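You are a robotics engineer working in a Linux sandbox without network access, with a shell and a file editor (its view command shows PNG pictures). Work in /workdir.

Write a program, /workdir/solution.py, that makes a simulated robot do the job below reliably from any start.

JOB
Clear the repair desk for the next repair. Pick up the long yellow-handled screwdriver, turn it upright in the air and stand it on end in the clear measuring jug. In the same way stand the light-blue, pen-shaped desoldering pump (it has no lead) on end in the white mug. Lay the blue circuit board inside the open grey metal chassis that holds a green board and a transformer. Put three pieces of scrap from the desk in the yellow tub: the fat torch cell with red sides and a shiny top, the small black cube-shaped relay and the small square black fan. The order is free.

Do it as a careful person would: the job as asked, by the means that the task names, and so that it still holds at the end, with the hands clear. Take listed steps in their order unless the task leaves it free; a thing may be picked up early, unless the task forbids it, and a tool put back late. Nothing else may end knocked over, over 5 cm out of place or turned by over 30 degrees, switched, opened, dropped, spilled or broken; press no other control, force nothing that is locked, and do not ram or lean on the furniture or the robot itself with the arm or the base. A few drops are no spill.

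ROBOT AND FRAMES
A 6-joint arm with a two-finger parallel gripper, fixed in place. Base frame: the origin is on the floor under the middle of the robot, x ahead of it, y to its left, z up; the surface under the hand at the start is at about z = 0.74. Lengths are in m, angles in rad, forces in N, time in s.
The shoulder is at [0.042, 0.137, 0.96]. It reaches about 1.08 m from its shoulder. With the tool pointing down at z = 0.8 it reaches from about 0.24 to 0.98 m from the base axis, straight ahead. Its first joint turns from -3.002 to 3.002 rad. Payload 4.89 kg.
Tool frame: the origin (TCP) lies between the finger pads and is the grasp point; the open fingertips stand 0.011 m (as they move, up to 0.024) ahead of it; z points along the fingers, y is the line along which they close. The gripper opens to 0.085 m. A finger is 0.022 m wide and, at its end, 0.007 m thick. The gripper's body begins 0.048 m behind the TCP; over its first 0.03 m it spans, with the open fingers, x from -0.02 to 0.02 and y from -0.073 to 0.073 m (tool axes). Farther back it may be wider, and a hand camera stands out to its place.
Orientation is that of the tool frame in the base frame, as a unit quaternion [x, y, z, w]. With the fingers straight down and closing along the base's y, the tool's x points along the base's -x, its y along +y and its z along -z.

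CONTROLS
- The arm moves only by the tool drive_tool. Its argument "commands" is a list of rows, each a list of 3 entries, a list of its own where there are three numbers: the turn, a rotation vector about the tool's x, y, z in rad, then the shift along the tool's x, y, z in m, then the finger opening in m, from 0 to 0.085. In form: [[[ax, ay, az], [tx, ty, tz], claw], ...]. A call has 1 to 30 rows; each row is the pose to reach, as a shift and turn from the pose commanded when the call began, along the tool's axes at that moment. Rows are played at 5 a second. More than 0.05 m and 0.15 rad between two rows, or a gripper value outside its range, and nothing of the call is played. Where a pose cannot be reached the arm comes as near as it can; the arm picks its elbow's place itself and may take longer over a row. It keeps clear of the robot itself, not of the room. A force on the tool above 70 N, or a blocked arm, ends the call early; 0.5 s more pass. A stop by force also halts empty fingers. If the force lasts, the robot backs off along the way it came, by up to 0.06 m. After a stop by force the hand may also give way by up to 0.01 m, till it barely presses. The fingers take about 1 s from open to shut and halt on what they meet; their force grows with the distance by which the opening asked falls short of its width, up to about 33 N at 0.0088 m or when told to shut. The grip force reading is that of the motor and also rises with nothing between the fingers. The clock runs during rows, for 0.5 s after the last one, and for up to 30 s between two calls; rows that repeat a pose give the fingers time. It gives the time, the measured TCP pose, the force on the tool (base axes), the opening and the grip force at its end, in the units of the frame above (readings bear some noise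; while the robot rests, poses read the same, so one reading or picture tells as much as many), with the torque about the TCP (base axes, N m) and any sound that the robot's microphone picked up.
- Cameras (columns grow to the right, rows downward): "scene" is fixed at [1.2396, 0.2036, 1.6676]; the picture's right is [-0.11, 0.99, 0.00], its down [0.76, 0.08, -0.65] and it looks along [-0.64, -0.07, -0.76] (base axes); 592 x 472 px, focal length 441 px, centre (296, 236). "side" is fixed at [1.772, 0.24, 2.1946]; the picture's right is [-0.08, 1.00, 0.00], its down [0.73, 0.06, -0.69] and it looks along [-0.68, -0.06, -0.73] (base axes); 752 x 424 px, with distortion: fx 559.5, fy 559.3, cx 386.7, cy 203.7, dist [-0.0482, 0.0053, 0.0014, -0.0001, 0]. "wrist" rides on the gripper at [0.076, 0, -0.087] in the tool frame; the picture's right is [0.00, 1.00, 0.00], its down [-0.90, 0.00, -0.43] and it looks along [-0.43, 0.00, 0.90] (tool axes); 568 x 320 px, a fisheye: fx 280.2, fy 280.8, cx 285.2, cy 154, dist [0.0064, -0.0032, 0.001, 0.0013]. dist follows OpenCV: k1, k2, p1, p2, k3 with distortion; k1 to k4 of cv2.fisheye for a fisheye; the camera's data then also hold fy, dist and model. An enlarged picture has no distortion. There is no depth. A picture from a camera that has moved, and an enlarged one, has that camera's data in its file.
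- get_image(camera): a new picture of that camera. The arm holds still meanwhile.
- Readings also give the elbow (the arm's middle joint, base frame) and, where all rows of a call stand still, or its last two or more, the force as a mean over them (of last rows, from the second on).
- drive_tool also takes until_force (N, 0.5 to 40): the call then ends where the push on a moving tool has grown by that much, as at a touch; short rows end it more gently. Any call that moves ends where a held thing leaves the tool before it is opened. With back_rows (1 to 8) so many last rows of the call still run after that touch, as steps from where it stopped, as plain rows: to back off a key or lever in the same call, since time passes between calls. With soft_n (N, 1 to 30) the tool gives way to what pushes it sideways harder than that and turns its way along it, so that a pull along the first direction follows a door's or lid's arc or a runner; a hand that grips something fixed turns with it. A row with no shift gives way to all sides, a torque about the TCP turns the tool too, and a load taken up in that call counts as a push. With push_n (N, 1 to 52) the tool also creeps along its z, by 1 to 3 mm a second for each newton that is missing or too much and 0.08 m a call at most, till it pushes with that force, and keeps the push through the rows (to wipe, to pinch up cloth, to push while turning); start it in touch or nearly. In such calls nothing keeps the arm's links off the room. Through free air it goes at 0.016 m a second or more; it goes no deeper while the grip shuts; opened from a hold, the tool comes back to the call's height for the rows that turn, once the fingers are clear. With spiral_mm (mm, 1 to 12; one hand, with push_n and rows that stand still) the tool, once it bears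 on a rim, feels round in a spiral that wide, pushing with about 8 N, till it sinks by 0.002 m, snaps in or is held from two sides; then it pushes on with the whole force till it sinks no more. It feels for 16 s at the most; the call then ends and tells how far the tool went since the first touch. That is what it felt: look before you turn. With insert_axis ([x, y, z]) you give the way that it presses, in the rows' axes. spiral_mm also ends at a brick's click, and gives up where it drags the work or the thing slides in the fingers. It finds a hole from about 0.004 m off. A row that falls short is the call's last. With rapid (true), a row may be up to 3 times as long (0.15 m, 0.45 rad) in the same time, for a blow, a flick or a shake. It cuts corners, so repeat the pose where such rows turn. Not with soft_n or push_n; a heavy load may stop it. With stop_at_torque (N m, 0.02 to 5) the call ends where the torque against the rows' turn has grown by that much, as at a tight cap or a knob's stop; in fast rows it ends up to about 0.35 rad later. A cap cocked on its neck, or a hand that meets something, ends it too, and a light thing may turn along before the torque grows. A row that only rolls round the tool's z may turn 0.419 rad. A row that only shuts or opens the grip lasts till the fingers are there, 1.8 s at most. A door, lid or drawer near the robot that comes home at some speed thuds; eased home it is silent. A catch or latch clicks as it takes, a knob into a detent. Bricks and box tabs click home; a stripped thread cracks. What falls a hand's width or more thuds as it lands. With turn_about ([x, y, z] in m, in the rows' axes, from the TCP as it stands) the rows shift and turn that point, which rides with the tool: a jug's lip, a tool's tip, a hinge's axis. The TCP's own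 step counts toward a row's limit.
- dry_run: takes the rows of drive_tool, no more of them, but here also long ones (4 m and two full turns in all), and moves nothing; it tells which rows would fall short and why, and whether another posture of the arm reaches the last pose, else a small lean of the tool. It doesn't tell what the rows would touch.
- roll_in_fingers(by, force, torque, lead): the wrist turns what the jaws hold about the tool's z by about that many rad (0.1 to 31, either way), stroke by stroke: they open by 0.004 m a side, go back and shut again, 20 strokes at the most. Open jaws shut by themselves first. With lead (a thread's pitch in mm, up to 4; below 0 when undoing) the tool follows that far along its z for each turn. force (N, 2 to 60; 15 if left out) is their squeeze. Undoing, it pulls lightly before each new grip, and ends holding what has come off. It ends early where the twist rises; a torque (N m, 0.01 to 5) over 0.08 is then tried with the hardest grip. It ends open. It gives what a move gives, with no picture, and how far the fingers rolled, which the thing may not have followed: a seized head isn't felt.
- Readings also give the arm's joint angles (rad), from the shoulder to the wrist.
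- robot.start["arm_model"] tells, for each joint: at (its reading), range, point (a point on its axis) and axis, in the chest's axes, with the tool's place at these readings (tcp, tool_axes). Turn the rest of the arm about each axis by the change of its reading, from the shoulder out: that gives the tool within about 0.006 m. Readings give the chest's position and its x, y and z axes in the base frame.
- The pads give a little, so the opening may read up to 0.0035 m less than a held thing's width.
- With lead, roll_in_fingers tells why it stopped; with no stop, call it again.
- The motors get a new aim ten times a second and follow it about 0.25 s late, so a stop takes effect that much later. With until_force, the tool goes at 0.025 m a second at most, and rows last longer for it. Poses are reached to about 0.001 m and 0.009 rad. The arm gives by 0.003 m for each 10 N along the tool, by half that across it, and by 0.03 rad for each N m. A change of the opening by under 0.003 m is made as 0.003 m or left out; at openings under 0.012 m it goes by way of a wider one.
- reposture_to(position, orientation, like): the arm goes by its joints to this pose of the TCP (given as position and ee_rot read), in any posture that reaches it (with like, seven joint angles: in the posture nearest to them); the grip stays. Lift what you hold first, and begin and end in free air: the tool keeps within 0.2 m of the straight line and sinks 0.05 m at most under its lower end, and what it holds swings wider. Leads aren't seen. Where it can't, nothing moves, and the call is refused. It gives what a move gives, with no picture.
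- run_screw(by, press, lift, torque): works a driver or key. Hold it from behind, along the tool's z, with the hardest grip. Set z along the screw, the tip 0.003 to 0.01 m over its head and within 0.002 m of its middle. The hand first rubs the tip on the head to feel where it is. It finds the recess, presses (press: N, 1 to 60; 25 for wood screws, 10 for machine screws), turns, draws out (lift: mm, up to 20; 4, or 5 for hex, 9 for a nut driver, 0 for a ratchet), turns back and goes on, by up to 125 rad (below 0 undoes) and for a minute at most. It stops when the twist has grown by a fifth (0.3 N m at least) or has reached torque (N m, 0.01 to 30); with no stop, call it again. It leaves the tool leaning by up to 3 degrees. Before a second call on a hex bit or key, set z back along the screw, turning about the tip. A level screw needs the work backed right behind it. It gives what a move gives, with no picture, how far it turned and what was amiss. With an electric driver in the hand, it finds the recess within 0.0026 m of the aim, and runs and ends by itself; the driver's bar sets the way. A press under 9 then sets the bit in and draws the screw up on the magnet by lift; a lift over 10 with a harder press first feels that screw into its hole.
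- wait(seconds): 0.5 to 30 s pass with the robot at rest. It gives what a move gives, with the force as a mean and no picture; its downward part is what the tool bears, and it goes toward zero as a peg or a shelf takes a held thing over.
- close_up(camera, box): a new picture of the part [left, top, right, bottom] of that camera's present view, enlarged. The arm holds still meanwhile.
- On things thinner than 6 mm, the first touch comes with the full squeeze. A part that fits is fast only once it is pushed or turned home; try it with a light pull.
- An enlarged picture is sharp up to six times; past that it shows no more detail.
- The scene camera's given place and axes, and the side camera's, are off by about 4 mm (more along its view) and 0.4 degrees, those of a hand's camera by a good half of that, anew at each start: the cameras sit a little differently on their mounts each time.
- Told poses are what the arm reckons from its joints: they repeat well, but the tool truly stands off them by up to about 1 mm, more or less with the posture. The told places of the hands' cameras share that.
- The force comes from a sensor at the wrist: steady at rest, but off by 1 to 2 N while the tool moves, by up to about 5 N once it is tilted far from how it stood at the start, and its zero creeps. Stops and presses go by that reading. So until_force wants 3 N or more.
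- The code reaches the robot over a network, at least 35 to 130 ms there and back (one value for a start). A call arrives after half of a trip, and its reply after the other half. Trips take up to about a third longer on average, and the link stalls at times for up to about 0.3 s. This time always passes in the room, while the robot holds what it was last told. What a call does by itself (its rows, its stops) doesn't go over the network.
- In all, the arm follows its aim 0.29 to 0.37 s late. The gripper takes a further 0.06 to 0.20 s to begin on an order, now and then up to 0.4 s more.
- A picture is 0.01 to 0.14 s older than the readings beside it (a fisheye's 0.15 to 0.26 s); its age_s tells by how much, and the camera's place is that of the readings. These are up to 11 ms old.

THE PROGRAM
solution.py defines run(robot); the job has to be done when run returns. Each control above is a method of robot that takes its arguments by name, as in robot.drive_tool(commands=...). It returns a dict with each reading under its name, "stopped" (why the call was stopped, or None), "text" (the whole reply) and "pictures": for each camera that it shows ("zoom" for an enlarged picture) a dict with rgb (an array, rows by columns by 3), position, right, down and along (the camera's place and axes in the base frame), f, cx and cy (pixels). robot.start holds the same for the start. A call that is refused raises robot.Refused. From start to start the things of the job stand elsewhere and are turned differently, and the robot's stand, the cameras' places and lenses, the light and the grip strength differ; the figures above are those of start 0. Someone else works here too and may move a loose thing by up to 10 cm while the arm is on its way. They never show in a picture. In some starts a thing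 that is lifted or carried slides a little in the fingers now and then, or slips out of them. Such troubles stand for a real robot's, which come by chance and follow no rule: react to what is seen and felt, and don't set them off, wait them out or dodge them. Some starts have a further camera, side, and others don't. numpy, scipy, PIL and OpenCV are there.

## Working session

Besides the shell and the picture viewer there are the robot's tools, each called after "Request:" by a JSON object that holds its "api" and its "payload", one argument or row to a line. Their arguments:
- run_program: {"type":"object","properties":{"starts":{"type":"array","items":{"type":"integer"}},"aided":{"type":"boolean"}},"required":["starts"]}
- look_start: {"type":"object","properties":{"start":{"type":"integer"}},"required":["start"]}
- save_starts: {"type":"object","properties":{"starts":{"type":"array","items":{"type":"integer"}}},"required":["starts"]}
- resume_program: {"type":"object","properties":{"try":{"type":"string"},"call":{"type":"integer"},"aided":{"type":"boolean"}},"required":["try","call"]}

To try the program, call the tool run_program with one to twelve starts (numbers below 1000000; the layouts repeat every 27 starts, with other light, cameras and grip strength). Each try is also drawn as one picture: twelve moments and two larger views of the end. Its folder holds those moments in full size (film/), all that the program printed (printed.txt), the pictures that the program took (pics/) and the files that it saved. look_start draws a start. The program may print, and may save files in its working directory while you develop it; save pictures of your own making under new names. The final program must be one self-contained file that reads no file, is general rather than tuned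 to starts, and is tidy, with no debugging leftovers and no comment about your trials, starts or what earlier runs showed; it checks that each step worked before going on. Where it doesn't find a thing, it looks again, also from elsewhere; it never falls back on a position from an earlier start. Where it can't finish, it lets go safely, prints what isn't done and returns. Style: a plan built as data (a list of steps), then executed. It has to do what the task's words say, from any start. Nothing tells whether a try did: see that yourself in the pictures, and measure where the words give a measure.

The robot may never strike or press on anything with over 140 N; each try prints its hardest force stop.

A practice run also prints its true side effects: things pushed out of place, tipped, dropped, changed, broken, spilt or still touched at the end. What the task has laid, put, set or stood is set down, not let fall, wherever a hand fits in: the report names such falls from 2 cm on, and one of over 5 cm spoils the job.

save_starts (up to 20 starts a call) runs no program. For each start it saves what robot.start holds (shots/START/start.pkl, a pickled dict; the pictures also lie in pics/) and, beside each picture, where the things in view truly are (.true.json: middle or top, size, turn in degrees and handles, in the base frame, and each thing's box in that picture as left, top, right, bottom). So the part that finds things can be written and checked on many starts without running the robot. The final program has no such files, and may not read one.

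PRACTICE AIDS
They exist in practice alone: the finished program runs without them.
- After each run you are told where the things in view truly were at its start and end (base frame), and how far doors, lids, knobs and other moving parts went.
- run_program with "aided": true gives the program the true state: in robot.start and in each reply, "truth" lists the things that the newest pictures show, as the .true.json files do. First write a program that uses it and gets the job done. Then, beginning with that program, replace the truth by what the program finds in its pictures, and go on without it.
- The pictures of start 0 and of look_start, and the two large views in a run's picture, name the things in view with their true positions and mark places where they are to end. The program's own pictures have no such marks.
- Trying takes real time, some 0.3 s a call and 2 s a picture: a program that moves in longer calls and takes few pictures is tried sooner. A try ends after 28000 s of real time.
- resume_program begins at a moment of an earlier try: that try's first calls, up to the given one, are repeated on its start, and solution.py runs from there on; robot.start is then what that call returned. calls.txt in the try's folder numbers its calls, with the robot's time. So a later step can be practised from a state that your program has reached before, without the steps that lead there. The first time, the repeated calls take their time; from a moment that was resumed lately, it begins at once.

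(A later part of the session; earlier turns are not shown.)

```bash
cd /workdir && cat src/a_head.py src/b_arm.py src/c_solid.py src/d_shapes.py
```

```text
"""Clear the repair desk: find each thing in the pictures, carry it clear of the room and set it down in its place."""
from contextlib import contextmanager, suppress
from dataclasses import dataclass, field
from functools import cached_property, partial
from operator import itemgetter

import cv2
import numpy as np
from scipy import ndimage
from scipy.spatial.transform import Rotation

DESK = 0.74
HIGH = 1.25
UP = np.array([0.0, 0.0, 1.0])
OPEN = 0.085
GRID = 0.005
RANDOM = np.random.default_rng(0)


class Setback(Exception):
    """A step did not go as it should; it may be tried again."""


class Blocked(Setback):
    """There is no clear way to a posture."""


# ---------------------------------------------------------------- poses (4 x 4 matrices, or stacks of them)

def pose(position=(0, 0, 0), axes=np.eye(3)):
    position, axes = np.asarray(position, float), np.asarray(axes, float)
    out = np.zeros(np.broadcast_shapes(position.shape[:-1], axes.shape[:-2]) + (4, 4))
    out[..., :3, :3], out[..., :3, 3], out[..., 3, 3] = axes, position, 1
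    return out


def turn(axis, angle):
    """The pose that turns by angle about 'x', 'y' or 'z'."""
    vectors = np.multiply.outer(angle, np.eye(3)['xyz'.index(axis)])
    return pose(axes=Rotation.from_rotvec(vectors.reshape(-1, 3)).as_matrix().reshape(np.shape(angle) + (3, 3)))


def at(x, y, z=0.0):
    return pose(np.stack(np.broadcast_arrays(x, y, z), -1))


def twisted(vectors):
    return pose(axes=Rotation.from_rotvec(vectors).as_matrix())


def on_desk(x, y, yaw=0.0):
    return at(x, y, DESK) @ turn('z', yaw)


def inverse(frame):
    back = np.swapaxes(frame[..., :3, :3], -1, -2)
    return pose(-(back @ frame[..., :3, 3:])[..., 0], back)


def rotated(frame, vectors):
    return np.asarray(vectors, float) @ np.swapaxes(frame[..., :3, :3], -1, -2)


def placed(frame, points):
    origin = frame[..., :3, 3]
    return rotated(frame, points) + (origin if np.ndim(points) == 1 else origin[..., None, :])


def length(vectors):
    return np.sqrt(np.einsum('...i,...i', vectors, vectors))


def apart(frame, other):
    return length(frame[..., :3, 3] - other[..., :3, 3])


def unit(vectors):
    vectors = np.asarray(vectors, float)
    return vectors / np.maximum(length(vectors), 1e-9)[..., None]


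def turn_vector(frame):
    return Rotation.from_matrix(frame[..., :3, :3]).as_rotvec()


def between(start, end, count):
    """Poses on the straight way from start (left out) to end."""
    change, share = inverse(start) @ end, np.arange(1, count + 1)[:, None] / count
    return start @ pose(share * change[:3, 3]) @ twisted(share * turn_vector(change))


def ramp(values, zero, one):
    return np.clip((values - zero) / (one - zero), 0, 1)


def mean_of(values, weights):
    return (values * weights).sum(-1) / (weights.sum(-1) + 1e-12)


def combinations(*choices):
    """Every combination of the choices, one flat array for each."""
    return [axis.ravel() for axis in np.meshgrid(*choices, indexing='ij')]


def round_angles(count):
    return np.arange(count) * 2 * np.pi / count


# ---------------------------------------------------------------- the arm's geometry

SHOULDER = np.array([0.06, 0.0, 0.96])
UPPER_ARM, FOREARM, SIDE_STEP, WRIST_LINK, TOOL = 0.425, 0.392, 0.134, 0.1, 0.242
JOINT_LOW = np.array([-2.9, -1.5, 0.12, -1.08, -2.85, -3.0])
JOINT_HIGH = np.array([2.9, 1.85, 2.78, 4.7, 2.85, 3.0])
CAMERA = pose([0.076, 0, -0.087], np.array([[0, 1, 0], [-0.9026, 0, -0.4304], [-0.4304, 0, 0.9026]]).T)


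def arm_plane(base_angle):
    c, s = np.cos(base_angle), np.sin(base_angle)
    return np.stack([c, s, 0 * c], -1), np.stack([-s, c, 0 * c], -1)


def skeleton(joints):
    """The tool's pose, the elbow, the wrist, the wrist link's direction and the side of the arm's plane."""
    ahead, side = arm_plane(joints[..., 0])
    lift, bend, pitch, swing, roll = (joints[..., k, None] for k in range(1, 6))
    elbow = SHOULDER + UPPER_ARM * (np.sin(lift) * ahead + np.cos(lift) * UP)
    wrist = elbow + FOREARM * (np.sin(lift + bend) * ahead + np.cos(lift + bend) * UP)
    link = np.cos(lift + bend - pitch) * ahead - np.sin(lift + bend - pitch) * UP
    z = np.sin(swing) * np.cross(side, link) + np.cos(swing) * side
    x = -np.cos(roll) * link - np.sin(roll) * np.cross(z, link)
    tool = pose(wrist + SIDE_STEP * side + WRIST_LINK * link + TOOL * z, np.stack([x, np.cross(z, x), z], -1))
    return tool, elbow, wrist, link, side


def tool_pose(joints):
    return skeleton(joints)[0]


def joints_for(tool, flip=1):
    """Joint angles that give the tool's pose, with the wrist link outward (flip 1) or inward; NaN where none do."""
    x, z = tool[..., :3, 0], tool[..., :3, 2]
    centre = tool[..., :3, 3] - TOOL * z - SHOULDER
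    with np.errstate(invalid='ignore', divide='ignore'):
        base = np.arctan2(centre[..., 1], centre[..., 0]) - np.arcsin(SIDE_STEP / length(centre[..., :2]))
        ahead, side = arm_plane(base)
        swing = flip * np.arccos((z * side).sum(-1))
        link = np.cross(z, side) / np.sin(swing)[..., None]
        roll = np.arctan2(-(x * np.cross(z, link)).sum(-1), -(x * link).sum(-1))
        wrist = centre - WRIST_LINK * link
        out, high = (wrist * ahead).sum(-1), wrist[..., 2]
        bend = np.arccos((out ** 2 + high ** 2 - UPPER_ARM ** 2 - FOREARM ** 2) / (2 * UPPER_ARM * FOREARM))
        lift = np.arctan2(out, high) - np.arctan2(FOREARM * np.sin(bend), UPPER_ARM + FOREARM * np.cos(bend))
        pitch = (lift + bend - np.arctan2(-link[..., 2], (link * ahead).sum(-1)) + 1.3) % (2 * np.pi) - 1.3
        joints = np.stack([base, lift, bend, pitch, swing, roll], -1)
        allowed = np.all((joints > JOINT_LOW) & (joints < JOINT_HIGH), -1) & (np.abs(swing) > 0.3)
    return np.where(allowed[..., None], joints, np.nan)


def finger_swing(width):
    return np.arcsin((width / 2 - 0.0055) / 0.0575)


def fingertip(width):
    """How far the fingertips stand ahead of the TCP at this opening."""
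    return 0.0575 * np.cos(finger_swing(width)) - 0.033


def beads(start, end, radius, count):
    """A row of spheres (x, y, z, radius); the last axis but one runs along the row."""
    centres = np.moveaxis(np.linspace(start, end, count), 0, -2)
    return np.concatenate([centres, np.full(centres.shape[:-1] + (1,), radius)], -1)


def hand_spheres(width):
    """The gripper with its finger links and its camera, in the tool's frame."""
    swing, tip, pad = finger_swing(width), fingertip(width), width / 2
    knuckle = (0.0306 + 0.0317 * np.cos(0.58 - swing), -0.0835 + 0.0317 * np.sin(0.58 - swing))
    parts = []
    for x in (-1, 0, 1):
        parts += [beads((0.0075 * x, pad + 0.0035, tip - 0.0035), (0.0075 * x, pad + 0.0035, tip - 0.032), 0.004, 5),
                  beads((0.008 * x, pad + 0.0257, tip - 0.051), (0.008 * x, *knuckle), 0.0065, 7)]
    for x in (-1, 1):
        parts += [beads((0.012 * x, pad + 0.009, tip - 0.045), (0.012 * x, 0.0132, -0.07), 0.008, 4),
                  beads((0.016 * x, 0.016, -0.078), (0.016 * x, 0.016, -0.095), 0.021, 2)]
    parts += [beads((0, pad + 0.007, tip - 0.013), (0, pad + 0.007, tip - 0.035), 0.007, 3),
              beads((0.082, 0.007, -0.098), (0.088, 0.007, -0.11), 0.019, 2)]
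    half = np.concatenate(parts)
    return np.concatenate([half, half * (1, -1, 1, 1), beads((0, 0, -0.115), (0, 0, -0.265), 0.043, 7),
                           beads((0.05, 0, -0.125), (0.065, 0, -0.118), 0.011, 2)])


def link_spheres(joints):
    """Spheres round the upper arm (the first 12), the forearm (the next 12) and the wrist."""
    _, elbow, wrist, link, side = skeleton(joints)
    bend = wrist + SIDE_STEP * side
    return np.concatenate([beads(SHOULDER + 0.138 * side, elbow + 0.138 * side, 0.06, 10),
                           beads(elbow + 0.07 * side, elbow + 0.01 * side, 0.06, 2),
                           beads(elbow + 0.007 * side, wrist + 0.007 * side, 0.046, 12),
                           beads(wrist - 0.015 * side, bend, 0.043, 6),
                           beads(bend - 0.022 * link, bend + 0.075 * link, 0.043, 4)], -2)


# ---------------------------------------------------------------- solids

COLOURS = [None, 'yellow', 'wood', 'green', 'cyan', 'blue', 'red', 'slate', 'black', 'white']


@dataclass
class Part:
    """A box, cylinder or cone about its own z: half sizes at its foot and top, with rounded corners."""
    foot: tuple
    span: tuple
    colour: str = None
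    top: tuple = None
    rounding: float = 0.0
    wall: float = 0.0
    frame: np.ndarray = field(default_factory=pose)
    lid: str = None
    weight: float = 1.0

    def __post_init__(self):
        self.foot = np.broadcast_to(self.foot, 2).astype(float)
        self.top = self.foot if self.top is None else np.broadcast_to(self.top, 2).astype(float)

    def distance(self, points):
        """Distance from points, given in the frame of the thing that this is part of."""
        local = placed(inverse(self.frame), points)
        height, (low, high) = local[..., 2], self.span
        half = self.foot + np.clip((height - low) / (high - low), 0, 1)[..., None] * (self.top - self.foot)
        if self.rounding == 1:
            scaled = (np.abs(local[..., :2]) + 1e-6) / half
            across = length(scaled) * (length(scaled) - 1) / length(scaled / half)
        else:
            corner = self.rounding * self.top.min()
            beyond = np.abs(local[..., :2]) - half + corner
            across = corner_distance(beyond[..., 0], beyond[..., 1]) - corner
        along = np.maximum(low - height, height - high)
        if not self.wall:
            return corner_distance(across, along)
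        return corner_distance(np.abs(across + self.wall / 2) - self.wall / 2, along)

    def outline(self):
        """The corner points round the foot and round the top."""
        quarter, share = combinations(np.arange(4), (np.arange(5) + 0.5) / 5 if self.rounding else [0.5])
        angle = (quarter + share) * np.pi / 2
        way = np.stack([np.cos(angle), np.sin(angle)], -1)
        rings = []
        for half, height in zip((self.foot, self.top), self.span):
            corner = self.rounding * half
            rings.append(placed(self.frame, np.c_[np.sign(way) * (half - corner) + corner * way, 0 * angle + height]))
        return rings

    def samples(self):
        """Edge samples (point, run, the normals of both faces, crease, colour) and face samples (point, area, colour)."""
        foot, top = self.outline()
        up, middle = self.frame[:3, 2], top.mean(0)
        colour, lid = COLOURS.index(self.colour), COLOURS.index(self.lid or self.colour)
        next_foot, next_top = np.roll(foot, -1, 0), np.roll(top, -1, 0)
        areas = np.cross(next_top - foot, top - next_foot) / 2
        edges, faces = [], []
        for k, side in enumerate(unit(areas)):
            for a, b, other, crease in ((top[k], next_top[k], up, 1.0 if self.wall else 0.4),
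                                        (foot[k], next_foot[k], -up, 0.4),
                                        (foot[k], top[k], unit(areas[k - 1]), 0.0 if self.rounding else 0.2)):
                count = int(np.clip(np.sqrt(length(b - a) / 0.002), 1, 16))
                edges += [(a + (b - a) * (n + 0.5) / count, self.weight * (b - a) / count, side, other, crease, colour)
                          for n in range(count)]
            steps = (0.14, 0.5, 0.86)
            columns = steps if length(next_top[k] - top[k]) > 0.015 else (0.5,)
            wedge, share = np.cross(top[k] - middle, next_top[k] - middle) / 2, self.weight / 3 / len(columns)
            for across, step in zip(*combinations(columns, steps)):
                low, high = foot[k] + across * (next_foot[k] - foot[k]), top[k] + across * (next_top[k] - top[k])
                faces += [(low + step * (high - low), share * areas[k], colour),
                          (middle + np.sqrt(step) * (high - middle), share * wedge, lid)]
        return edges, [face for face in faces if face[2]]


def corner_distance(a, b):
    return np.hypot(np.maximum(a, 0), np.maximum(b, 0)) + np.minimum(np.maximum(a, b), 0)


@dataclass
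class Grip:
    """A way to hold a thing: the point between the pads, the width there and the hand's turns about the thing's z."""
    spot: tuple
    width: float
    yaws: tuple = (0.0,)
    lowest: float = 0.004
    pitch: float = 0.0
    cost: float = 0.0


class Shape:
    """A thing as a set of parts, the first of them its main body, with grips to carry it by and to slide it by."""

    def __init__(self, *parts, symmetry=1, clear=False, floor=0.0, grips=(), slides=()):
        self.parts, self.symmetry, self.clear, self.floor = parts, symmetry, clear, floor
        self.grips, self.slides = grips, slides
        self.corners = np.concatenate([np.concatenate(part.outline()) for part in parts])
        self.middle = (self.corners.min(0) + self.corners.max(0)) / 2
        self.half = np.ptp(self.corners, axis=0) / 2
        self.radius = length(self.half)
        edges, faces, drawn = [], [(np.zeros(3), np.zeros(3), 0)], [part for part in parts if part.weight]
        for part in drawn:
            own_edges, own_faces = part.samples()
            beside = np.array([point + 0.001 * second for point, _, _, second, _, _ in own_edges])
            gaps = np.min([other.distance(beside) for other in drawn], 0)
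            edges += [edge for edge, gap in zip(own_edges, gaps) if gap > 0.0007]
            faces += own_faces
        self.edges, self.faces = ([np.array(column) for column in zip(*rows)] for rows in (edges, faces))

    @cached_property
    def rim(self):
        """The top edge of the main body alone."""
        rim = Shape(self.parts[0])
        rim.edges = [column[rim.edges[3][:, 2] > 0.99] for column in rim.edges]
        return rim

    @cached_property
    def skin(self):
        """Points, about 8 mm apart, along all edges."""
        rings = [part.outline() for part in self.parts]
        points = np.concatenate([np.linspace(a, b, 30).reshape(-1, 3) for foot, top in rings
                                 for a, b in ((foot, np.roll(foot, 1, 0)), (top, np.roll(top, 1, 0)), (foot, top))])
        return points[np.unique(np.round(points / 0.008), axis=0, return_index=True)[1]]


def lying(height):
    """The frame of a round part that lies along x."""
    return at(0, 0, height) @ turn('y', np.pi / 2)


def pressed(height):
    """The grip that only presses on a thing's top."""
    return (Grip((0, 0, height + 0.003), 0.0, round_angles(24)[:12], lowest=height - 0.003),)


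ACROSS = (np.pi / 2,)
SHAPES = {
    'lamp': Shape(
        Part(0.066, (0.245, 0.277), 'yellow', top=0.0625, rounding=1),
        Part(0.0625, (0.277, 0.303), 'yellow', top=0.051, rounding=1),
        Part(0.051, (0.303, 0.329), 'yellow', top=0.035, rounding=1),
        Part(0.035, (0.329, 0.394), 'yellow', top=0.027, rounding=1),
        Part(0.058, (0.245, 0.345), rounding=1, weight=0),
        Part(0.012, (0.394, 0.43), rounding=1, weight=0),
        Part((0.035, 0.03), (0.03, 0.36), top=(0.09, 0.13), frame=lying(0.365), weight=0), symmetry=0),
    'steam cleaner': Shape(
        Part((0.097, 0.067), (0, 0.25), 'slate', top=(0.083, 0.057), rounding=1),
        Part((0.083, 0.057), (0.25, 0.322), 'slate', top=(0.05, 0.035), rounding=1),
        Part((0.028, 0.07), (0.04, 0.2), weight=0),
        Part((0.035, 0.018), (0.06, 0.3), frame=at(0.11, 0), weight=0), symmetry=2),
    'cabinet': Shape(
        Part((0.15, 0.0665), (0, 0.304), 'wood'),
        Part((0.327, 0.0665), (0, 0.304), 'wood', frame=at(0.477, 0), weight=0.25),
        Part((0.45, 0.085), (0.14, 0.34), frame=at(0.327, 0), weight=0)),
    'tub': Shape(
        Part((0.062, 0.047), (0, 0.08), 'yellow', top=(0.065, 0.05), rounding=0.2, wall=0.003),
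        symmetry=2, floor=0.004),
    'chassis': Shape(
        Part((0.065, 0.06), (0.008, 0.01), 'green', frame=at(-0.05, -0.018)),
        Part((0.0015, 0.1), (0, 0.047), 'slate', frame=at(-0.1285, 0)),
        Part((0.0015, 0.1), (0, 0.047), 'slate', frame=at(0.1285, 0)),
        Part((0.127, 0.003), (0, 0.047), 'slate', frame=at(0, 0.096)),
        Part((0.035, 0.0145), (0.004, 0.064), 'slate', frame=at(0.074, 0.032)),
        Part((0.024, 0.031), (0.012, 0.052), frame=at(0.073, 0.031), weight=0),
        Part((0.049, 0.02), (0, 0.008), frame=at(0.074, 0.032), weight=0),
        Part((0.055, 0.04), (0.01, 0.024), frame=at(-0.051, -0.017), weight=0),
        *[Part(0.0045, (0, 0.04), 'slate', frame=at(x, -0.094)) for x in (-0.11, -0.06, 0.018, 0.097)], floor=0.003),
    'mug': Shape(
        Part(0.038, (0, 0.095), top=0.039, rounding=1, wall=0.004),
        Part(0.035, (0.094, 0.095), rounding=1, wall=0.0001, weight=0.5),
        Part((0.004, 0.007), (0.034, 0.066), frame=at(0.071, 0)),
        Part((0.015, 0.007), (0.072, 0.08), frame=at(0.054, 0), weight=3),
        Part((0.02, 0.008), (0.018, 0.083), frame=at(0.057, 0), weight=0), floor=0.007),
    'jug': Shape(
        Part(0.047, (0, 0.145), top=0.059, rounding=1, wall=0.003),
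        Part(0.045, (0.001, 0.004), rounding=1, wall=0.0001),
        Part((0.006, 0.011), (0.026, 0.135), frame=at(0.094, 0)),
        Part((0.02, 0.011), (0.125, 0.138), frame=at(0.077, 0)),
        Part((0.002, 0.004), (0.11, 0.145), top=(0.008, 0.02), frame=at(-0.063, 0), weight=0),
        clear=True, floor=0.004),
    'board': Shape(
        Part((0.0405, 0.034), (0, 0.002), 'blue'),
        Part((0.007, 0.009), (0.002, 0.015), 'slate', frame=at(0.027, 0.014)),
        Part((0.0025, 0.0085), (0.002, 0.012), lid='white', frame=at(-0.0285, -0.001), weight=2),
        Part((0.0345, 0.029), (0.002, 0.015), weight=0),
        grips=(Grip((0, 0, 0.009), 0.058), Grip((0, 0, 0.009), 0.069, ACROSS, cost=0.3)), slides=pressed(0.015)),
    'fan': Shape(
        Part(0.029, (0, 0.02), 'black', rounding=1),
        Part(0.009, (0.018, 0.0205), lid='white', rounding=1, weight=3),
        *[Part(0.004, (0, 0.02), 'black', frame=at(x, y)) for x in (-0.026, 0.026) for y in (-0.026, 0.026)],
        symmetry=4, grips=(Grip((0, 0, 0.014), 0.059, (0.0, np.pi / 2), lowest=0.009),), slides=pressed(0.02)),
    'relay': Shape(
        Part((0.0145, 0.011), (0, 0.024), 'black'),
        Part((0.022, 0.002), (0.002, 0.004), weight=0), symmetry=2,
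        grips=(Grip((0, 0, 0.015), 0.022, lowest=0.007), Grip((0, 0, 0.015), 0.029, ACROSS, lowest=0.008, cost=0.1)),
        slides=(Grip((0, 0, 0.015), 0.03, round_angles(24)[:12], lowest=0.007),)),
    'cell': Shape(
        Part(0.0165, (0, 0.06), 'red', lid='white', rounding=1), symmetry=0,
        grips=(Grip((0, 0, 0.047), 0.033, round_angles(16)[:8], lowest=0.033),)),
    'screwdriver': Shape(
        Part(0.0113, (-0.101, -0.01), 'yellow', rounding=1, frame=lying(0.0105)),
        Part(0.003, (-0.01, 0.101), rounding=1, frame=lying(0.0105)),
        grips=[Grip((x - 0.079, 0, 0.0105), 0.023, lowest=0.003, pitch=0.8, cost=20 * x) for x in (0, 0.02)],
        slides=(Grip((-0.025, 0, 0.0105), 0.023, lowest=0.003), Grip((0.03, 0, 0.0105), 0.006, lowest=0.002))),
    'pump': Shape(
        Part(0.0095, (-0.06, 0.06), 'cyan', rounding=1, frame=lying(0.0095)),
        Part(0.005, (-0.09, -0.06), 'black', rounding=1, frame=lying(0.0095)),
        Part(0.003, (0.06, 0.09), 'white', rounding=1, frame=lying(0.0095)),
        grips=[Grip((x - 0.04, 0, 0.0095), 0.019, lowest=0.003, pitch=0.8, cost=20 * x) for x in (0, 0.02)],
        slides=[Grip((x, 0, 0.0095), 0.019, lowest=0.003) for x in (0.0, 0.045)]),
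}
FIXTURES = ('lamp', 'steam cleaner', 'cabinet')
TOPPLED = {
    'cell': [Shape(Part(0.0165, (-0.03, 0.03), 'red', lid='white', rounding=1, frame=lying(0.0165)), symmetry=2,
                   grips=(Grip((0, 0, 0.0165), 0.033, lowest=0.009),))],
}
PADS = Shape(*[Part((0.011, 0.0185), span, rounding=0.23, frame=at(0, 0, fingertip(OPEN) - 0.0185) @ turn('x', side))
               for side in (-np.pi / 2, np.pi / 2) for span in ((0.0425, 0.0441), (0.0441, 0.0492))])
```

```bash
cd /workdir && cat src/e_plan.py src/g_vision.py src/h_find.py
```

```text
# ---------------------------------------------------------------- keeping clear

FAR = 0.06
STAND = [Part((0.145, 0.175), (0.7, 0.8), frame=pose((0.015, -0.045, 0))),
         Part(0.07, (0.8, 1.03), rounding=1, frame=pose((0.06, 0, 0)))]
MAST = Part(0.035, (0.8, 2.5), rounding=1, frame=pose((-0.09, -0.17, 0)))


class Room:
    """What is known of the desk: where each thing stands, and the low clutter between them."""

    def __init__(self):
        self.shapes, self.where, self.inside, self.upset, self.clutter = dict(SHAPES), {}, {}, set(), None

    def solids(self, without=()):
        return [(self.shapes[name], frame) for name, frame in self.where.items() if name not in without]

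    def contents(self, name):
        return [thing for thing, container in self.inside.items() if container == name]

    def move(self, name, frame):
        """Note a thing's new place, turned as little as its symmetry allows; what is in it goes along."""
        old = self.where.get(name, frame)
        alike = frame @ turn('z', round_angles(max(1, self.shapes[name].symmetry)))
        self.where[name] = alike[np.argmax(alike[:, :3, 0] @ old[:3, 0])]
        for thing in self.contents(name):
            self.where[thing] = self.where[name] @ inverse(old) @ self.where[thing]

    def distance(self, points, radii=0.0, without=()):
        """Distance from spheres to the nearest thing or clutter, up to FAR."""
        radii = np.broadcast_to(radii, points.shape[:-1]).ravel()
        flat = points.reshape(-1, 3)
        gaps = np.full(len(flat), FAR)
        for shape, frame in self.solids(without):
            local = placed(inverse(frame), flat)
            near = np.flatnonzero(np.all(np.abs(local - shape.middle) < shape.half + (radii + gaps)[:, None], 1))
            for part in shape.parts if len(near) else ():
                gaps[near] = np.minimum(gaps[near], part.distance(local[near]) - radii[near])
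        if self.clutter is not None and 'clutter' not in without:
            gaps = np.minimum(gaps, self.clutter.distance(flat) - radii)
        return gaps.reshape(points.shape[:-1])

    def clearance(self, joints, hand, without=(), on_purpose=False):
        """The least gap for each posture; on_purpose lets the fingers and their load come down to the desk."""
        joints = np.atleast_2d(joints)
        least = np.full(len(joints), -1.0)
        valid = ~np.isnan(joints[:, 0])
        if valid.any():
            body = body_spheres(joints[valid], hand)
            centres, radii = body[..., :3], body[..., 3]
            gaps = np.minimum(self.distance(centres, radii, without), MAST.distance(centres) - radii)
            over_desk = np.where(on_purpose & (radii < 0.015), FAR, centres[..., 2] - radii - DESK)
            least[valid] = np.minimum(np.minimum(gaps, over_desk).min(1), own_clearance(body, len(hand)))
        return least


def body_spheres(joints, hand):
    """The arm's spheres followed by those of the hand, in the base frame."""
    centres = placed(tool_pose(joints), hand[:, :3])
    radii = np.broadcast_to(hand[:, 3:], centres.shape[:-1] + (1,))
    return np.concatenate([link_spheres(joints), np.concatenate([centres, radii], -1)], -2)


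def own_clearance(body, hand_count):
    """The least gap from the hand and wrist to the robot's stand, upper arm and forearm."""
    def gap(a, b):
        squares = (a[..., :3] ** 2).sum(-1)[:, :, None] + (b[..., :3] ** 2).sum(-1)[:, None]
        spans = np.sqrt(np.maximum(squares - 2 * a[..., :3] @ np.swapaxes(b[..., :3], 1, 2), 0))
        return (spans - a[:, :, None, 3] - b[:, None, :, 3]).min((1, 2))

    outer, hand = body[:, 24::2], body[:, -hand_count::2]
    gaps = [(part.distance(outer[..., :3]) - outer[..., 3]).min(1) - 0.015 for part in STAND]
    return np.min(gaps + [gap(outer, body[:, :10]) - 0.015, gap(hand, body[:, 12:24])], 0)


def joint_line(start, end, step=0.012):
    """Postures from start (left out) to end, about step apart at the hand."""
    return np.linspace(start, end, int(np.ceil(joint_span(start, end) / step)) + 2)[1:]


def joint_span(start, end):
    return length((end - start) * (0.8, 0.8, 0.55, 0.3, 0.3, 0.15))


def find_route(room, start, goal, hand):
    """Postures from start to goal, high over the loose things, whose straight joint-space links keep clear; or None."""
    ends = np.array([start, goal])
    at_ends = room.clearance(ends, hand)

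    def free_part(a, b, margin):
        line = joint_line(a, b)
        eased = np.minimum(0.8 * at_ends, at_ends - 0.002) + 0.06 * joint_span(ends, line[:, None])
        clear = room.clearance(line, hand) > np.minimum(margin, eased.min(1))
        return (line, True) if clear.all() else (line[:max(0, np.argmin(clear) - 1)], False)

    def wander(node):
        tool = tool_pose(node)
        shift = RANDOM.normal(0, 0.06, 3) + RANDOM.uniform(0, 0.2) * UP - RANDOM.uniform(0, 0.2) * tool[:3, 2]
        return joints_for(pose(shift) @ tool @ twisted(RANDOM.normal(0, RANDOM.choice([0.1, 0.3]), 3)))

    def raised(node):
        tool = tool_pose(node)
        rise, inward = DESK + 0.19 - placed(tool, hand[:, :3])[:, 2].min(), unit((SHOULDER - tool[:3, 3]) * (1, 1, 0))
        if rise > 0.02 and length(np.diff(tool_pose(ends)[:, :2, 3], axis=0)) > 0.12:
            for lifted in joints_for(pose(rise * (UP + np.outer((0, 0.5, 1), inward))) @ tool):
                if lifted[2] > 0.35 and free_part(node, lifted, 0.035)[1]:
                    return lifted
        return node

    def grow(margin, tries):
        trees = [[[first]], [[last]]]
        for k in range(tries):
            tree, other = trees[k % 2], trees[1 - k % 2]
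            branch = tree[RANDOM.integers(len(tree))]
            target = wander(branch[-1]) if RANDOM.random() < 0.75 else other[RANDOM.integers(len(other))][-1]
            line = [] if np.isnan(target[0]) else free_part(branch[-1], target, margin)[0]
            if len(line) > 1:
                tree.append(branch + [line[-1]])
                nearest = min(other, key=lambda b: joint_span(b[-1], line[-1]) * RANDOM.uniform(0.5, 1))
                if free_part(line[-1], nearest[-1], margin)[1]:
                    return (tree[-1] + nearest[::-1])[::1 - 2 * (k % 2)]
        return None

    first, last = raised(start), raised(goal)
    for margin, tries in ((0.035, 120), (0.02, 200), (0.008, 300)):
        route = [first, last] if free_part(first, last, margin)[1] else grow(margin, tries)
        if route:
            short = [0]
            while short[-1] < len(route) - 1:
                here = short[-1]
                short.append(next((k for k in range(len(route) - 1, here + 1, -1)
                                   if free_part(route[here], route[k], margin)[1]), here + 1))
            return [start] * (first is not start) + [route[k] for k in short] + [goal] * (last is not goal)
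    return None


# ---------------------------------------------------------------- seeing

class View:
    """An enlarged picture with its camera; the robot's own body, given as spheres, is masked out."""

    def __init__(self, shot, body):
        self.rgb = shot['rgb']
        axes = Rotation.from_matrix(np.stack([shot['right'], shot['down'], shot['along']], -1)).as_matrix()
        self.frame = pose(shot['position'], axes)
        self.focus = shot['f']
        self.lens = np.array([[self.focus, 0, shot['cx'] - 0.5], [0, self.focus, shot['cy'] - 0.5], [0, 0, 1]])
        self.free = self.beside_robot = np.pad(np.ones(np.array(self.rgb.shape[:2]) - 4, np.uint8), 2)
        depths = placed(inverse(self.frame), body[:, :3])[:, 2]
        for spot, radius, depth in zip(self.pixels(body[:, :3]), body[:, 3], depths):
            if depth > 0.045:
                cv2.circle(self.free, (int(spot[0]), int(spot[1])), int(1.2 * self.focus * (radius + 0.003) / depth), 0, -1)

    @property
    def eye(self):
        return self.frame[:3, 3]

    def pixels(self, points, frames=np.eye(4)):
        """Where points, given in these frames, lie in the picture."""
        lens = (self.lens @ (inverse(self.frame) @ frames)[..., :3, :]).astype(np.float32)
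        spots = np.asarray(points, np.float32) @ np.swapaxes(lens[..., :3], -1, -2) + lens[..., None, :, 3]
        return np.where(spots[..., 2:] > 0.02, spots[..., :2] / np.maximum(spots[..., 2:], 0.02), np.float32(-1))

    def cover(self, solids):
        """The pixels that these solids, each a shape and its frame, cover."""
        covered = np.zeros_like(self.beside_robot)
        for shape, frame in solids:
            points = shape.edges[0]
            points = points[placed(inverse(self.frame) @ frame, points)[:, 2] > 0.03]
            if len(points):
                cv2.fillConvexPoly(covered, cv2.convexHull(self.pixels(points, frame).astype(np.int32)), 1)
        return covered

    def without(self, solids):
        """This view, from now on leaving out what these solids hide."""
        self.free = self.beside_robot > self.cover([(shape, frame) for shape, frame in solids if not shape.clear])
        return self

    def cells(self, pixels):
        """Row and column indices of pixels, those outside the picture moved onto its border."""
        return tuple(np.clip(pixels[..., 1 - k] + 0.5, 0, self.free.shape[k] - 1).astype(int) for k in (0, 1))

    @cached_property
    def colours(self):
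        """How far each pixel shows each of COLOURS, from 0 to 255."""
        smooth = cv2.GaussianBlur(self.rgb.astype(np.float32) / 255, (0, 0), 0.8)
        hue, saturation, value = cv2.split(cv2.cvtColor(smooth, cv2.COLOR_RGB2HSV))
        chroma = saturation * value
        grey = ramp(chroma, 0.12, 0.07)

        def tint(middle, spread, pale, full):
            off = np.abs((hue - middle + 180) % 360 - 180)
            return ramp(off, spread + 5, spread - 2) * ramp(saturation, pale, full) * ramp(chroma, 0.05, 0.1)

        maps = [0 * hue, tint(53, 10, 0.3, 0.48), tint(43, 12, 0.08, 0.16) * ramp(saturation, 0.52, 0.42),
                tint(140, 25, 0.15, 0.3), tint(192, 10, 0.36, 0.48), tint(223, 11, 0.18, 0.4), tint(353, 13, 0.25, 0.42),
                grey * ramp(value, 0.58, 0.4), grey * (0.3 * ramp(value, 0.55, 0.4) + 0.7 * ramp(value, 0.38, 0.24)),
                ramp(value, 0.45, 0.65) * ramp(saturation, 0.25, 0.15)]
        return (255 * np.stack(maps, -1)).astype(np.uint8)

    @cached_property
    def edges(self):
        """Thin edges as the cosine and sine of twice their direction, in a pyramid of growing blur."""
        smooth = cv2.GaussianBlur(np.sqrt(self.rgb.astype(np.float32) + 20), (0, 0), 1.0)
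        dx, dy = (cv2.Scharr(smooth, -1, *order) / 32 for order in ((1, 0), (0, 1)))
        double = np.stack([(dy * dy - dx * dx).mean(-1), (-2 * dx * dy).mean(-1)], -1)
        size = np.sqrt(length(double))
        normal = np.arctan2(-double[..., 1], -double[..., 0]) / 2
        rows, columns = np.indices(size.shape, np.float32)
        sides = [cv2.remap(size, columns + way * np.cos(normal), rows + way * np.sin(normal), cv2.INTER_LINEAR)
                 for way in (-1, 1)]
        grain = np.percentile(size, 30) + 0.004
        strength = (size >= np.maximum(*sides)) * (0.7 * ramp(size, 1.5 * grain, 4 * grain) + 0.3 * ramp(size, 0, 0.6))
        levels = [cv2.GaussianBlur((unit(double) * strength[..., None]).astype(np.float32), (0, 0), 1.2) * 2.9]
        while len(levels) < 6:
            levels.append(cv2.GaussianBlur(cv2.pyrDown(levels[-1]), (0, 0), 0.9) * 2)
        return levels

    def agreement(self, shape, frames, blur):
        """For each frame: how well the shape's edges and its colours match the picture, and how much of it is in sight."""
        point, run, first, second, crease, colour = shape.edges
        eyes = placed(inverse(frames), self.eye)
        facing = [eyes @ normal.T > (point * normal).sum(-1) for normal in (first, second)]
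        outline = facing[0] != facing[1]
        shown = np.where(outline, 1, crease * (facing[0] | shape.clear)).astype(np.float32)
        some = shown.any(0)
        spots = self.pixels(point[some], frames)
        along = self.pixels((point + run)[some], frames) - spots
        extent = length(along) + 1e-6
        weight = shown[:, some] * extent * self.free[self.cells(spots)]
        level = int(np.clip(np.round(np.log2(blur * self.focus / length(eyes - shape.middle).mean() / 1.2)), 0, 5))
        found = cv2.remap(self.edges[level], spots / 2 ** level, None, cv2.INTER_LINEAR)
        x, y = along[..., 0], along[..., 1]
        match = np.clip((found[..., 0] * (x * x - y * y) + found[..., 1] * 2 * x * y) / extent ** 2, -0.3, 1.1)
        in_sight = mean_of(weight > 0, shown[:, some] * length(run[some]))

        outside = self.cells(self.pixels((point + max(0.003, blur) * unit(first + second))[some], frames))
        spilt = mean_of(self.colours[(*outside, colour[some])], weight * (outline & (colour > 0))[:, some])
        point, area, colour = shape.faces
        inside = self.cells(self.pixels(point, frames))
        area = np.maximum(eyes @ area.T - (point * area).sum(-1), 0) * self.free[inside]
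        return mean_of(match, weight), (mean_of(self.colours[(*inside, colour)], area) - 0.7 * spilt) / 255, in_sight


# ---------------------------------------------------------------- finding things

def score(shape, views, frames, blur):
    """The match of the shape at each of some frames that lie close together, over all views; 1 would be perfect."""
    total, sights = np.zeros(len(frames)), 0.08 * len(views)
    for view in views:
        if view.free[view.cells(view.pixels(shape.edges[0], frames[:4]))].any():
            edges, colours, in_sight = view.agreement(shape, frames, blur)
            total += in_sight * (0.55 * edges + 0.45 * colours if shape.parts[0].colour else 1.25 * edges)
            sights += in_sight
    return total / sights


def climb(judge, frame, spread, radius, finest, count=40):
    """Move the frame to where judge(frames, blur) is highest; spread gives the doubt along and about its own axes."""
    spread, centre, lever = np.array(spread, float), np.zeros(6), np.r_[1, 1, 1, [0.5 * radius] * 3]

    def moved(steps):
        return frame @ pose(steps[..., :3]) @ twisted(steps[..., 3:])

    size = (spread * lever).max()
    while size > 0.3 * finest:
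        steps = RANDOM.normal(size=(count // 2, 6)) * np.minimum(spread, size / lever)
        steps = centre + np.concatenate([steps, -steps])
        marks = judge(moved(steps), max(finest, min(0.6 * size, 0.2 * radius)))
        centre = np.average(steps[np.argsort(marks)[-4:]], 0, (1, 2, 4, 8))
        size *= 0.72
    return moved(centre), judge(moved(centre)[None], finest)[0]


def fit(shape, views, frame, doubt, finest):
    """The best frame on the desk near this one, however it is turned, and its score."""
    judge = partial(score, shape, views)
    found = climb(judge, frame, (doubt, doubt, 0, 0, 0, 0.25 * bool(shape.symmetry)), shape.radius, finest)
    if not shape.symmetry:
        return found
    turned = found[0] @ turn('z', round_angles(72)[4:72 // shape.symmetry - 3])
    other = turned[judge(turned, 0.003).argmax()]
    return max(found, climb(judge, other, (0.006, 0.006, 0, 0, 0, 0.1), shape.radius, finest), key=itemgetter(1))


def likely_spots(shape, views, ground, count):
    """The best places, in a grid of desk points (NaN where barred), for the middle of the shape's main body."""
    body, inside = shape.parts[0], ~np.isnan(ground[..., 0])
    points, votes, sights = ground[inside], np.zeros(inside.sum()), np.zeros(inside.sum())
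    foot, top = (ring[:, 2].mean() for ring in body.outline())
    for view in views:
        cells = view.cells(view.pixels(points + (0.7 * top + 0.3 * foot) * UP))
        if body.colour:
            votes += view.colours[(*cells, COLOURS.index(body.colour))] / 255 * view.free[cells]
            sights += view.free[cells]
            continue
        near = np.flatnonzero(view.free[cells])
        for some in np.array_split(near, 1 + len(near) // 2000) if len(near) else ():
            edges, _, in_sight = view.agreement(shape.rim, pose(points[some]), 0.004)
            votes[some] += edges * in_sight
            sights[some] += in_sight
    marks = np.zeros(inside.shape)
    marks[inside] = votes / (sights + 0.2 + 0.08 * len(views))
    if body.colour:
        size = 0.6 * body.top.min() / GRID
        marks = ndimage.gaussian_filter(marks, size) - 0.7 * ndimage.gaussian_filter(marks, 3 * size)
    peaks = inside & (marks > 0.01 + 0.25 * marks.max()) & (marks == ndimage.maximum_filter(marks, 5))
    return ground[peaks][np.argsort(-marks[peaks])[:count]]


def search(shape, views, ground, finest):
    """The frames on the desk where the shape matches best, with their scores, the best first."""
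    body, steps = np.concatenate(shape.parts[0].outline()), np.linspace(-0.3, 0.3, 5) if shape.parts[0].colour else [0]
    x, y, yaw = combinations(steps, steps, round_angles(24)[:24 // shape.symmetry] if shape.symmetry else [0])
    offsets = turn('z', yaw) @ pose(np.c_[x, y, 0 * x] * np.ptp(body, axis=0) - body.mean(0) * (1, 1, 0))
    guesses = []
    for spot in likely_spots(shape, views, ground, 40 if shape.radius < 0.05 else 8):
        marks = score(shape, views, pose(spot) @ offsets, 0.002 + 0.04 * shape.radius)
        guesses += [(pose(spot) @ offsets[k], marks[k]) for k in np.argsort(-marks)[:1 + int(shape.radius / 0.07)]]
    guesses = sorted(guesses, key=itemgetter(1), reverse=True)[:6]
    found = [fit(shape, views, frame, 0.003 + 0.08 * shape.radius, finest)
             for frame, mark in guesses if mark > 0.6 * guesses[0][1]]
    return sorted(found, key=itemgetter(1), reverse=True)


class Desk:
    """The part of the desk top that lies within the arm's reach, told from the floor by its colour."""

    def __init__(self, views):
        x, y = np.meshgrid(*[np.arange(-1.3, 1.4, GRID)] * 2, indexing='ij')
        self.points, votes = np.stack([x, y, 0 * x + DESK], -1), np.zeros(x.shape)
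        for view in views:
            cells = view.cells(view.pixels(self.points))
            red, _, blue = np.moveaxis(cv2.blur(view.rgb, (5, 5))[cells], -1, 0)
            votes += view.beside_robot[cells] * np.where(blue > 0.92 * red, blue > 85, -0.5)
        near = (length(self.points[..., :2] - SHOULDER[:2]) < 1.1) & (STAND[0].distance(self.points) > 0.08)
        plain = ndimage.binary_opening(near & (votes > 0), np.ones((7, 7)))
        patches = ndimage.label(ndimage.binary_dilation(plain, iterations=8))[0] * plain
        largest = np.argwhere(patches == 1 + np.bincount(patches.ravel(), minlength=2)[1:].argmax())
        if not len(largest):
            raise Setback('the desk is not to be seen')
        hull = cv2.fillConvexPoly(np.zeros(x.shape, np.uint8), cv2.convexHull(largest[:, ::-1].astype(np.int32)), 1)
        self.beyond = GRID * (ndimage.distance_transform_edt(hull == 0) - ndimage.distance_transform_edt(hull))
        self.middle = self.points[self.beyond < 0].mean(0)

    def bears(self, points):
        """Whether all these points lie over the desk."""
        cells = ((points - self.points[0, 0]) / GRID).T[:2]
        return ndimage.map_coordinates(self.beyond, cells, order=0, cval=1.0).max() < 0

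    def ground(self, margin, centre=SHOULDER, radius=2.0):
        """The grid points within a margin of the desk and a radius of the centre; NaN between them."""
        inside = (self.beyond < margin) & (length(self.points[..., :2] - centre[:2]) < radius)
        return np.where(inside[..., None], self.points, np.nan)[ndimage.find_objects(inside.astype(int))[0]]


class Clutter:
    """The low things that have no shape of their own here: the space through which no view shows bare desk."""

    def __init__(self, views, desk, solids):
        ground = desk.ground(0.05)
        inside = ~np.isnan(ground[..., 0])
        self.origin = np.nanmin(ground, (0, 1))
        points = ground[inside][:, None] + np.outer(np.arange(20) * GRID, UP)
        votes = sum(self.evidence(view, desk, solids)[view.cells(view.pixels(points))] for view in views)
        filled = np.zeros(inside.shape + (46,), bool)
        filled[inside, :20] = np.cumprod(votes > 0, 1)
        filled = ndimage.binary_opening(filled, np.ones((2, 2, 1)))
        self.gaps = (GRID * ndimage.distance_transform_edt(~filled)).astype(np.float32)

    @staticmethod
    def evidence(view, desk, solids):
        """For each pixel: 1 where it shows an unknown thing on the desk, below 0 where bare desk, else 0."""
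        smooth = cv2.GaussianBlur(np.log(view.rgb.astype(np.float32) + 20), (0, 0), 1.3)
        steep = length(cv2.morphologyEx(smooth, cv2.MORPH_GRADIENT, np.ones((5, 5)))) > 0.12
        tinted = view.colours[..., 1:COLOURS.index('slate')].max(-1) > 128
        patches = ndimage.label(~steep & ~tinted & (view.rgb[..., 2] > 50))[0]
        bare = (patches > 0) & (np.bincount(patches.ravel())[patches] > 4000)
        bare = cv2.erode(cv2.dilate(bare.astype(np.uint8), np.ones((15, 15))), np.ones((7, 7)))
        spots = view.pixels(desk.points[desk.beyond < -0.02]).astype(np.int32)
        spots, on_top = spots[(spots != -1).any(1)], np.zeros_like(bare)
        if len(spots):
            cv2.fillConvexPoly(on_top, cv2.convexHull(spots), 1)
        unknown = cv2.dilate(view.cover(solids), np.ones((17, 17))) == 0
        return (on_top & view.beside_robot) * np.where(bare, -3, unknown.astype(int))

    def distance(self, points):
        return ndimage.map_coordinates(self.gaps, ((points - self.origin) / GRID).T, order=1, cval=0.2)
```

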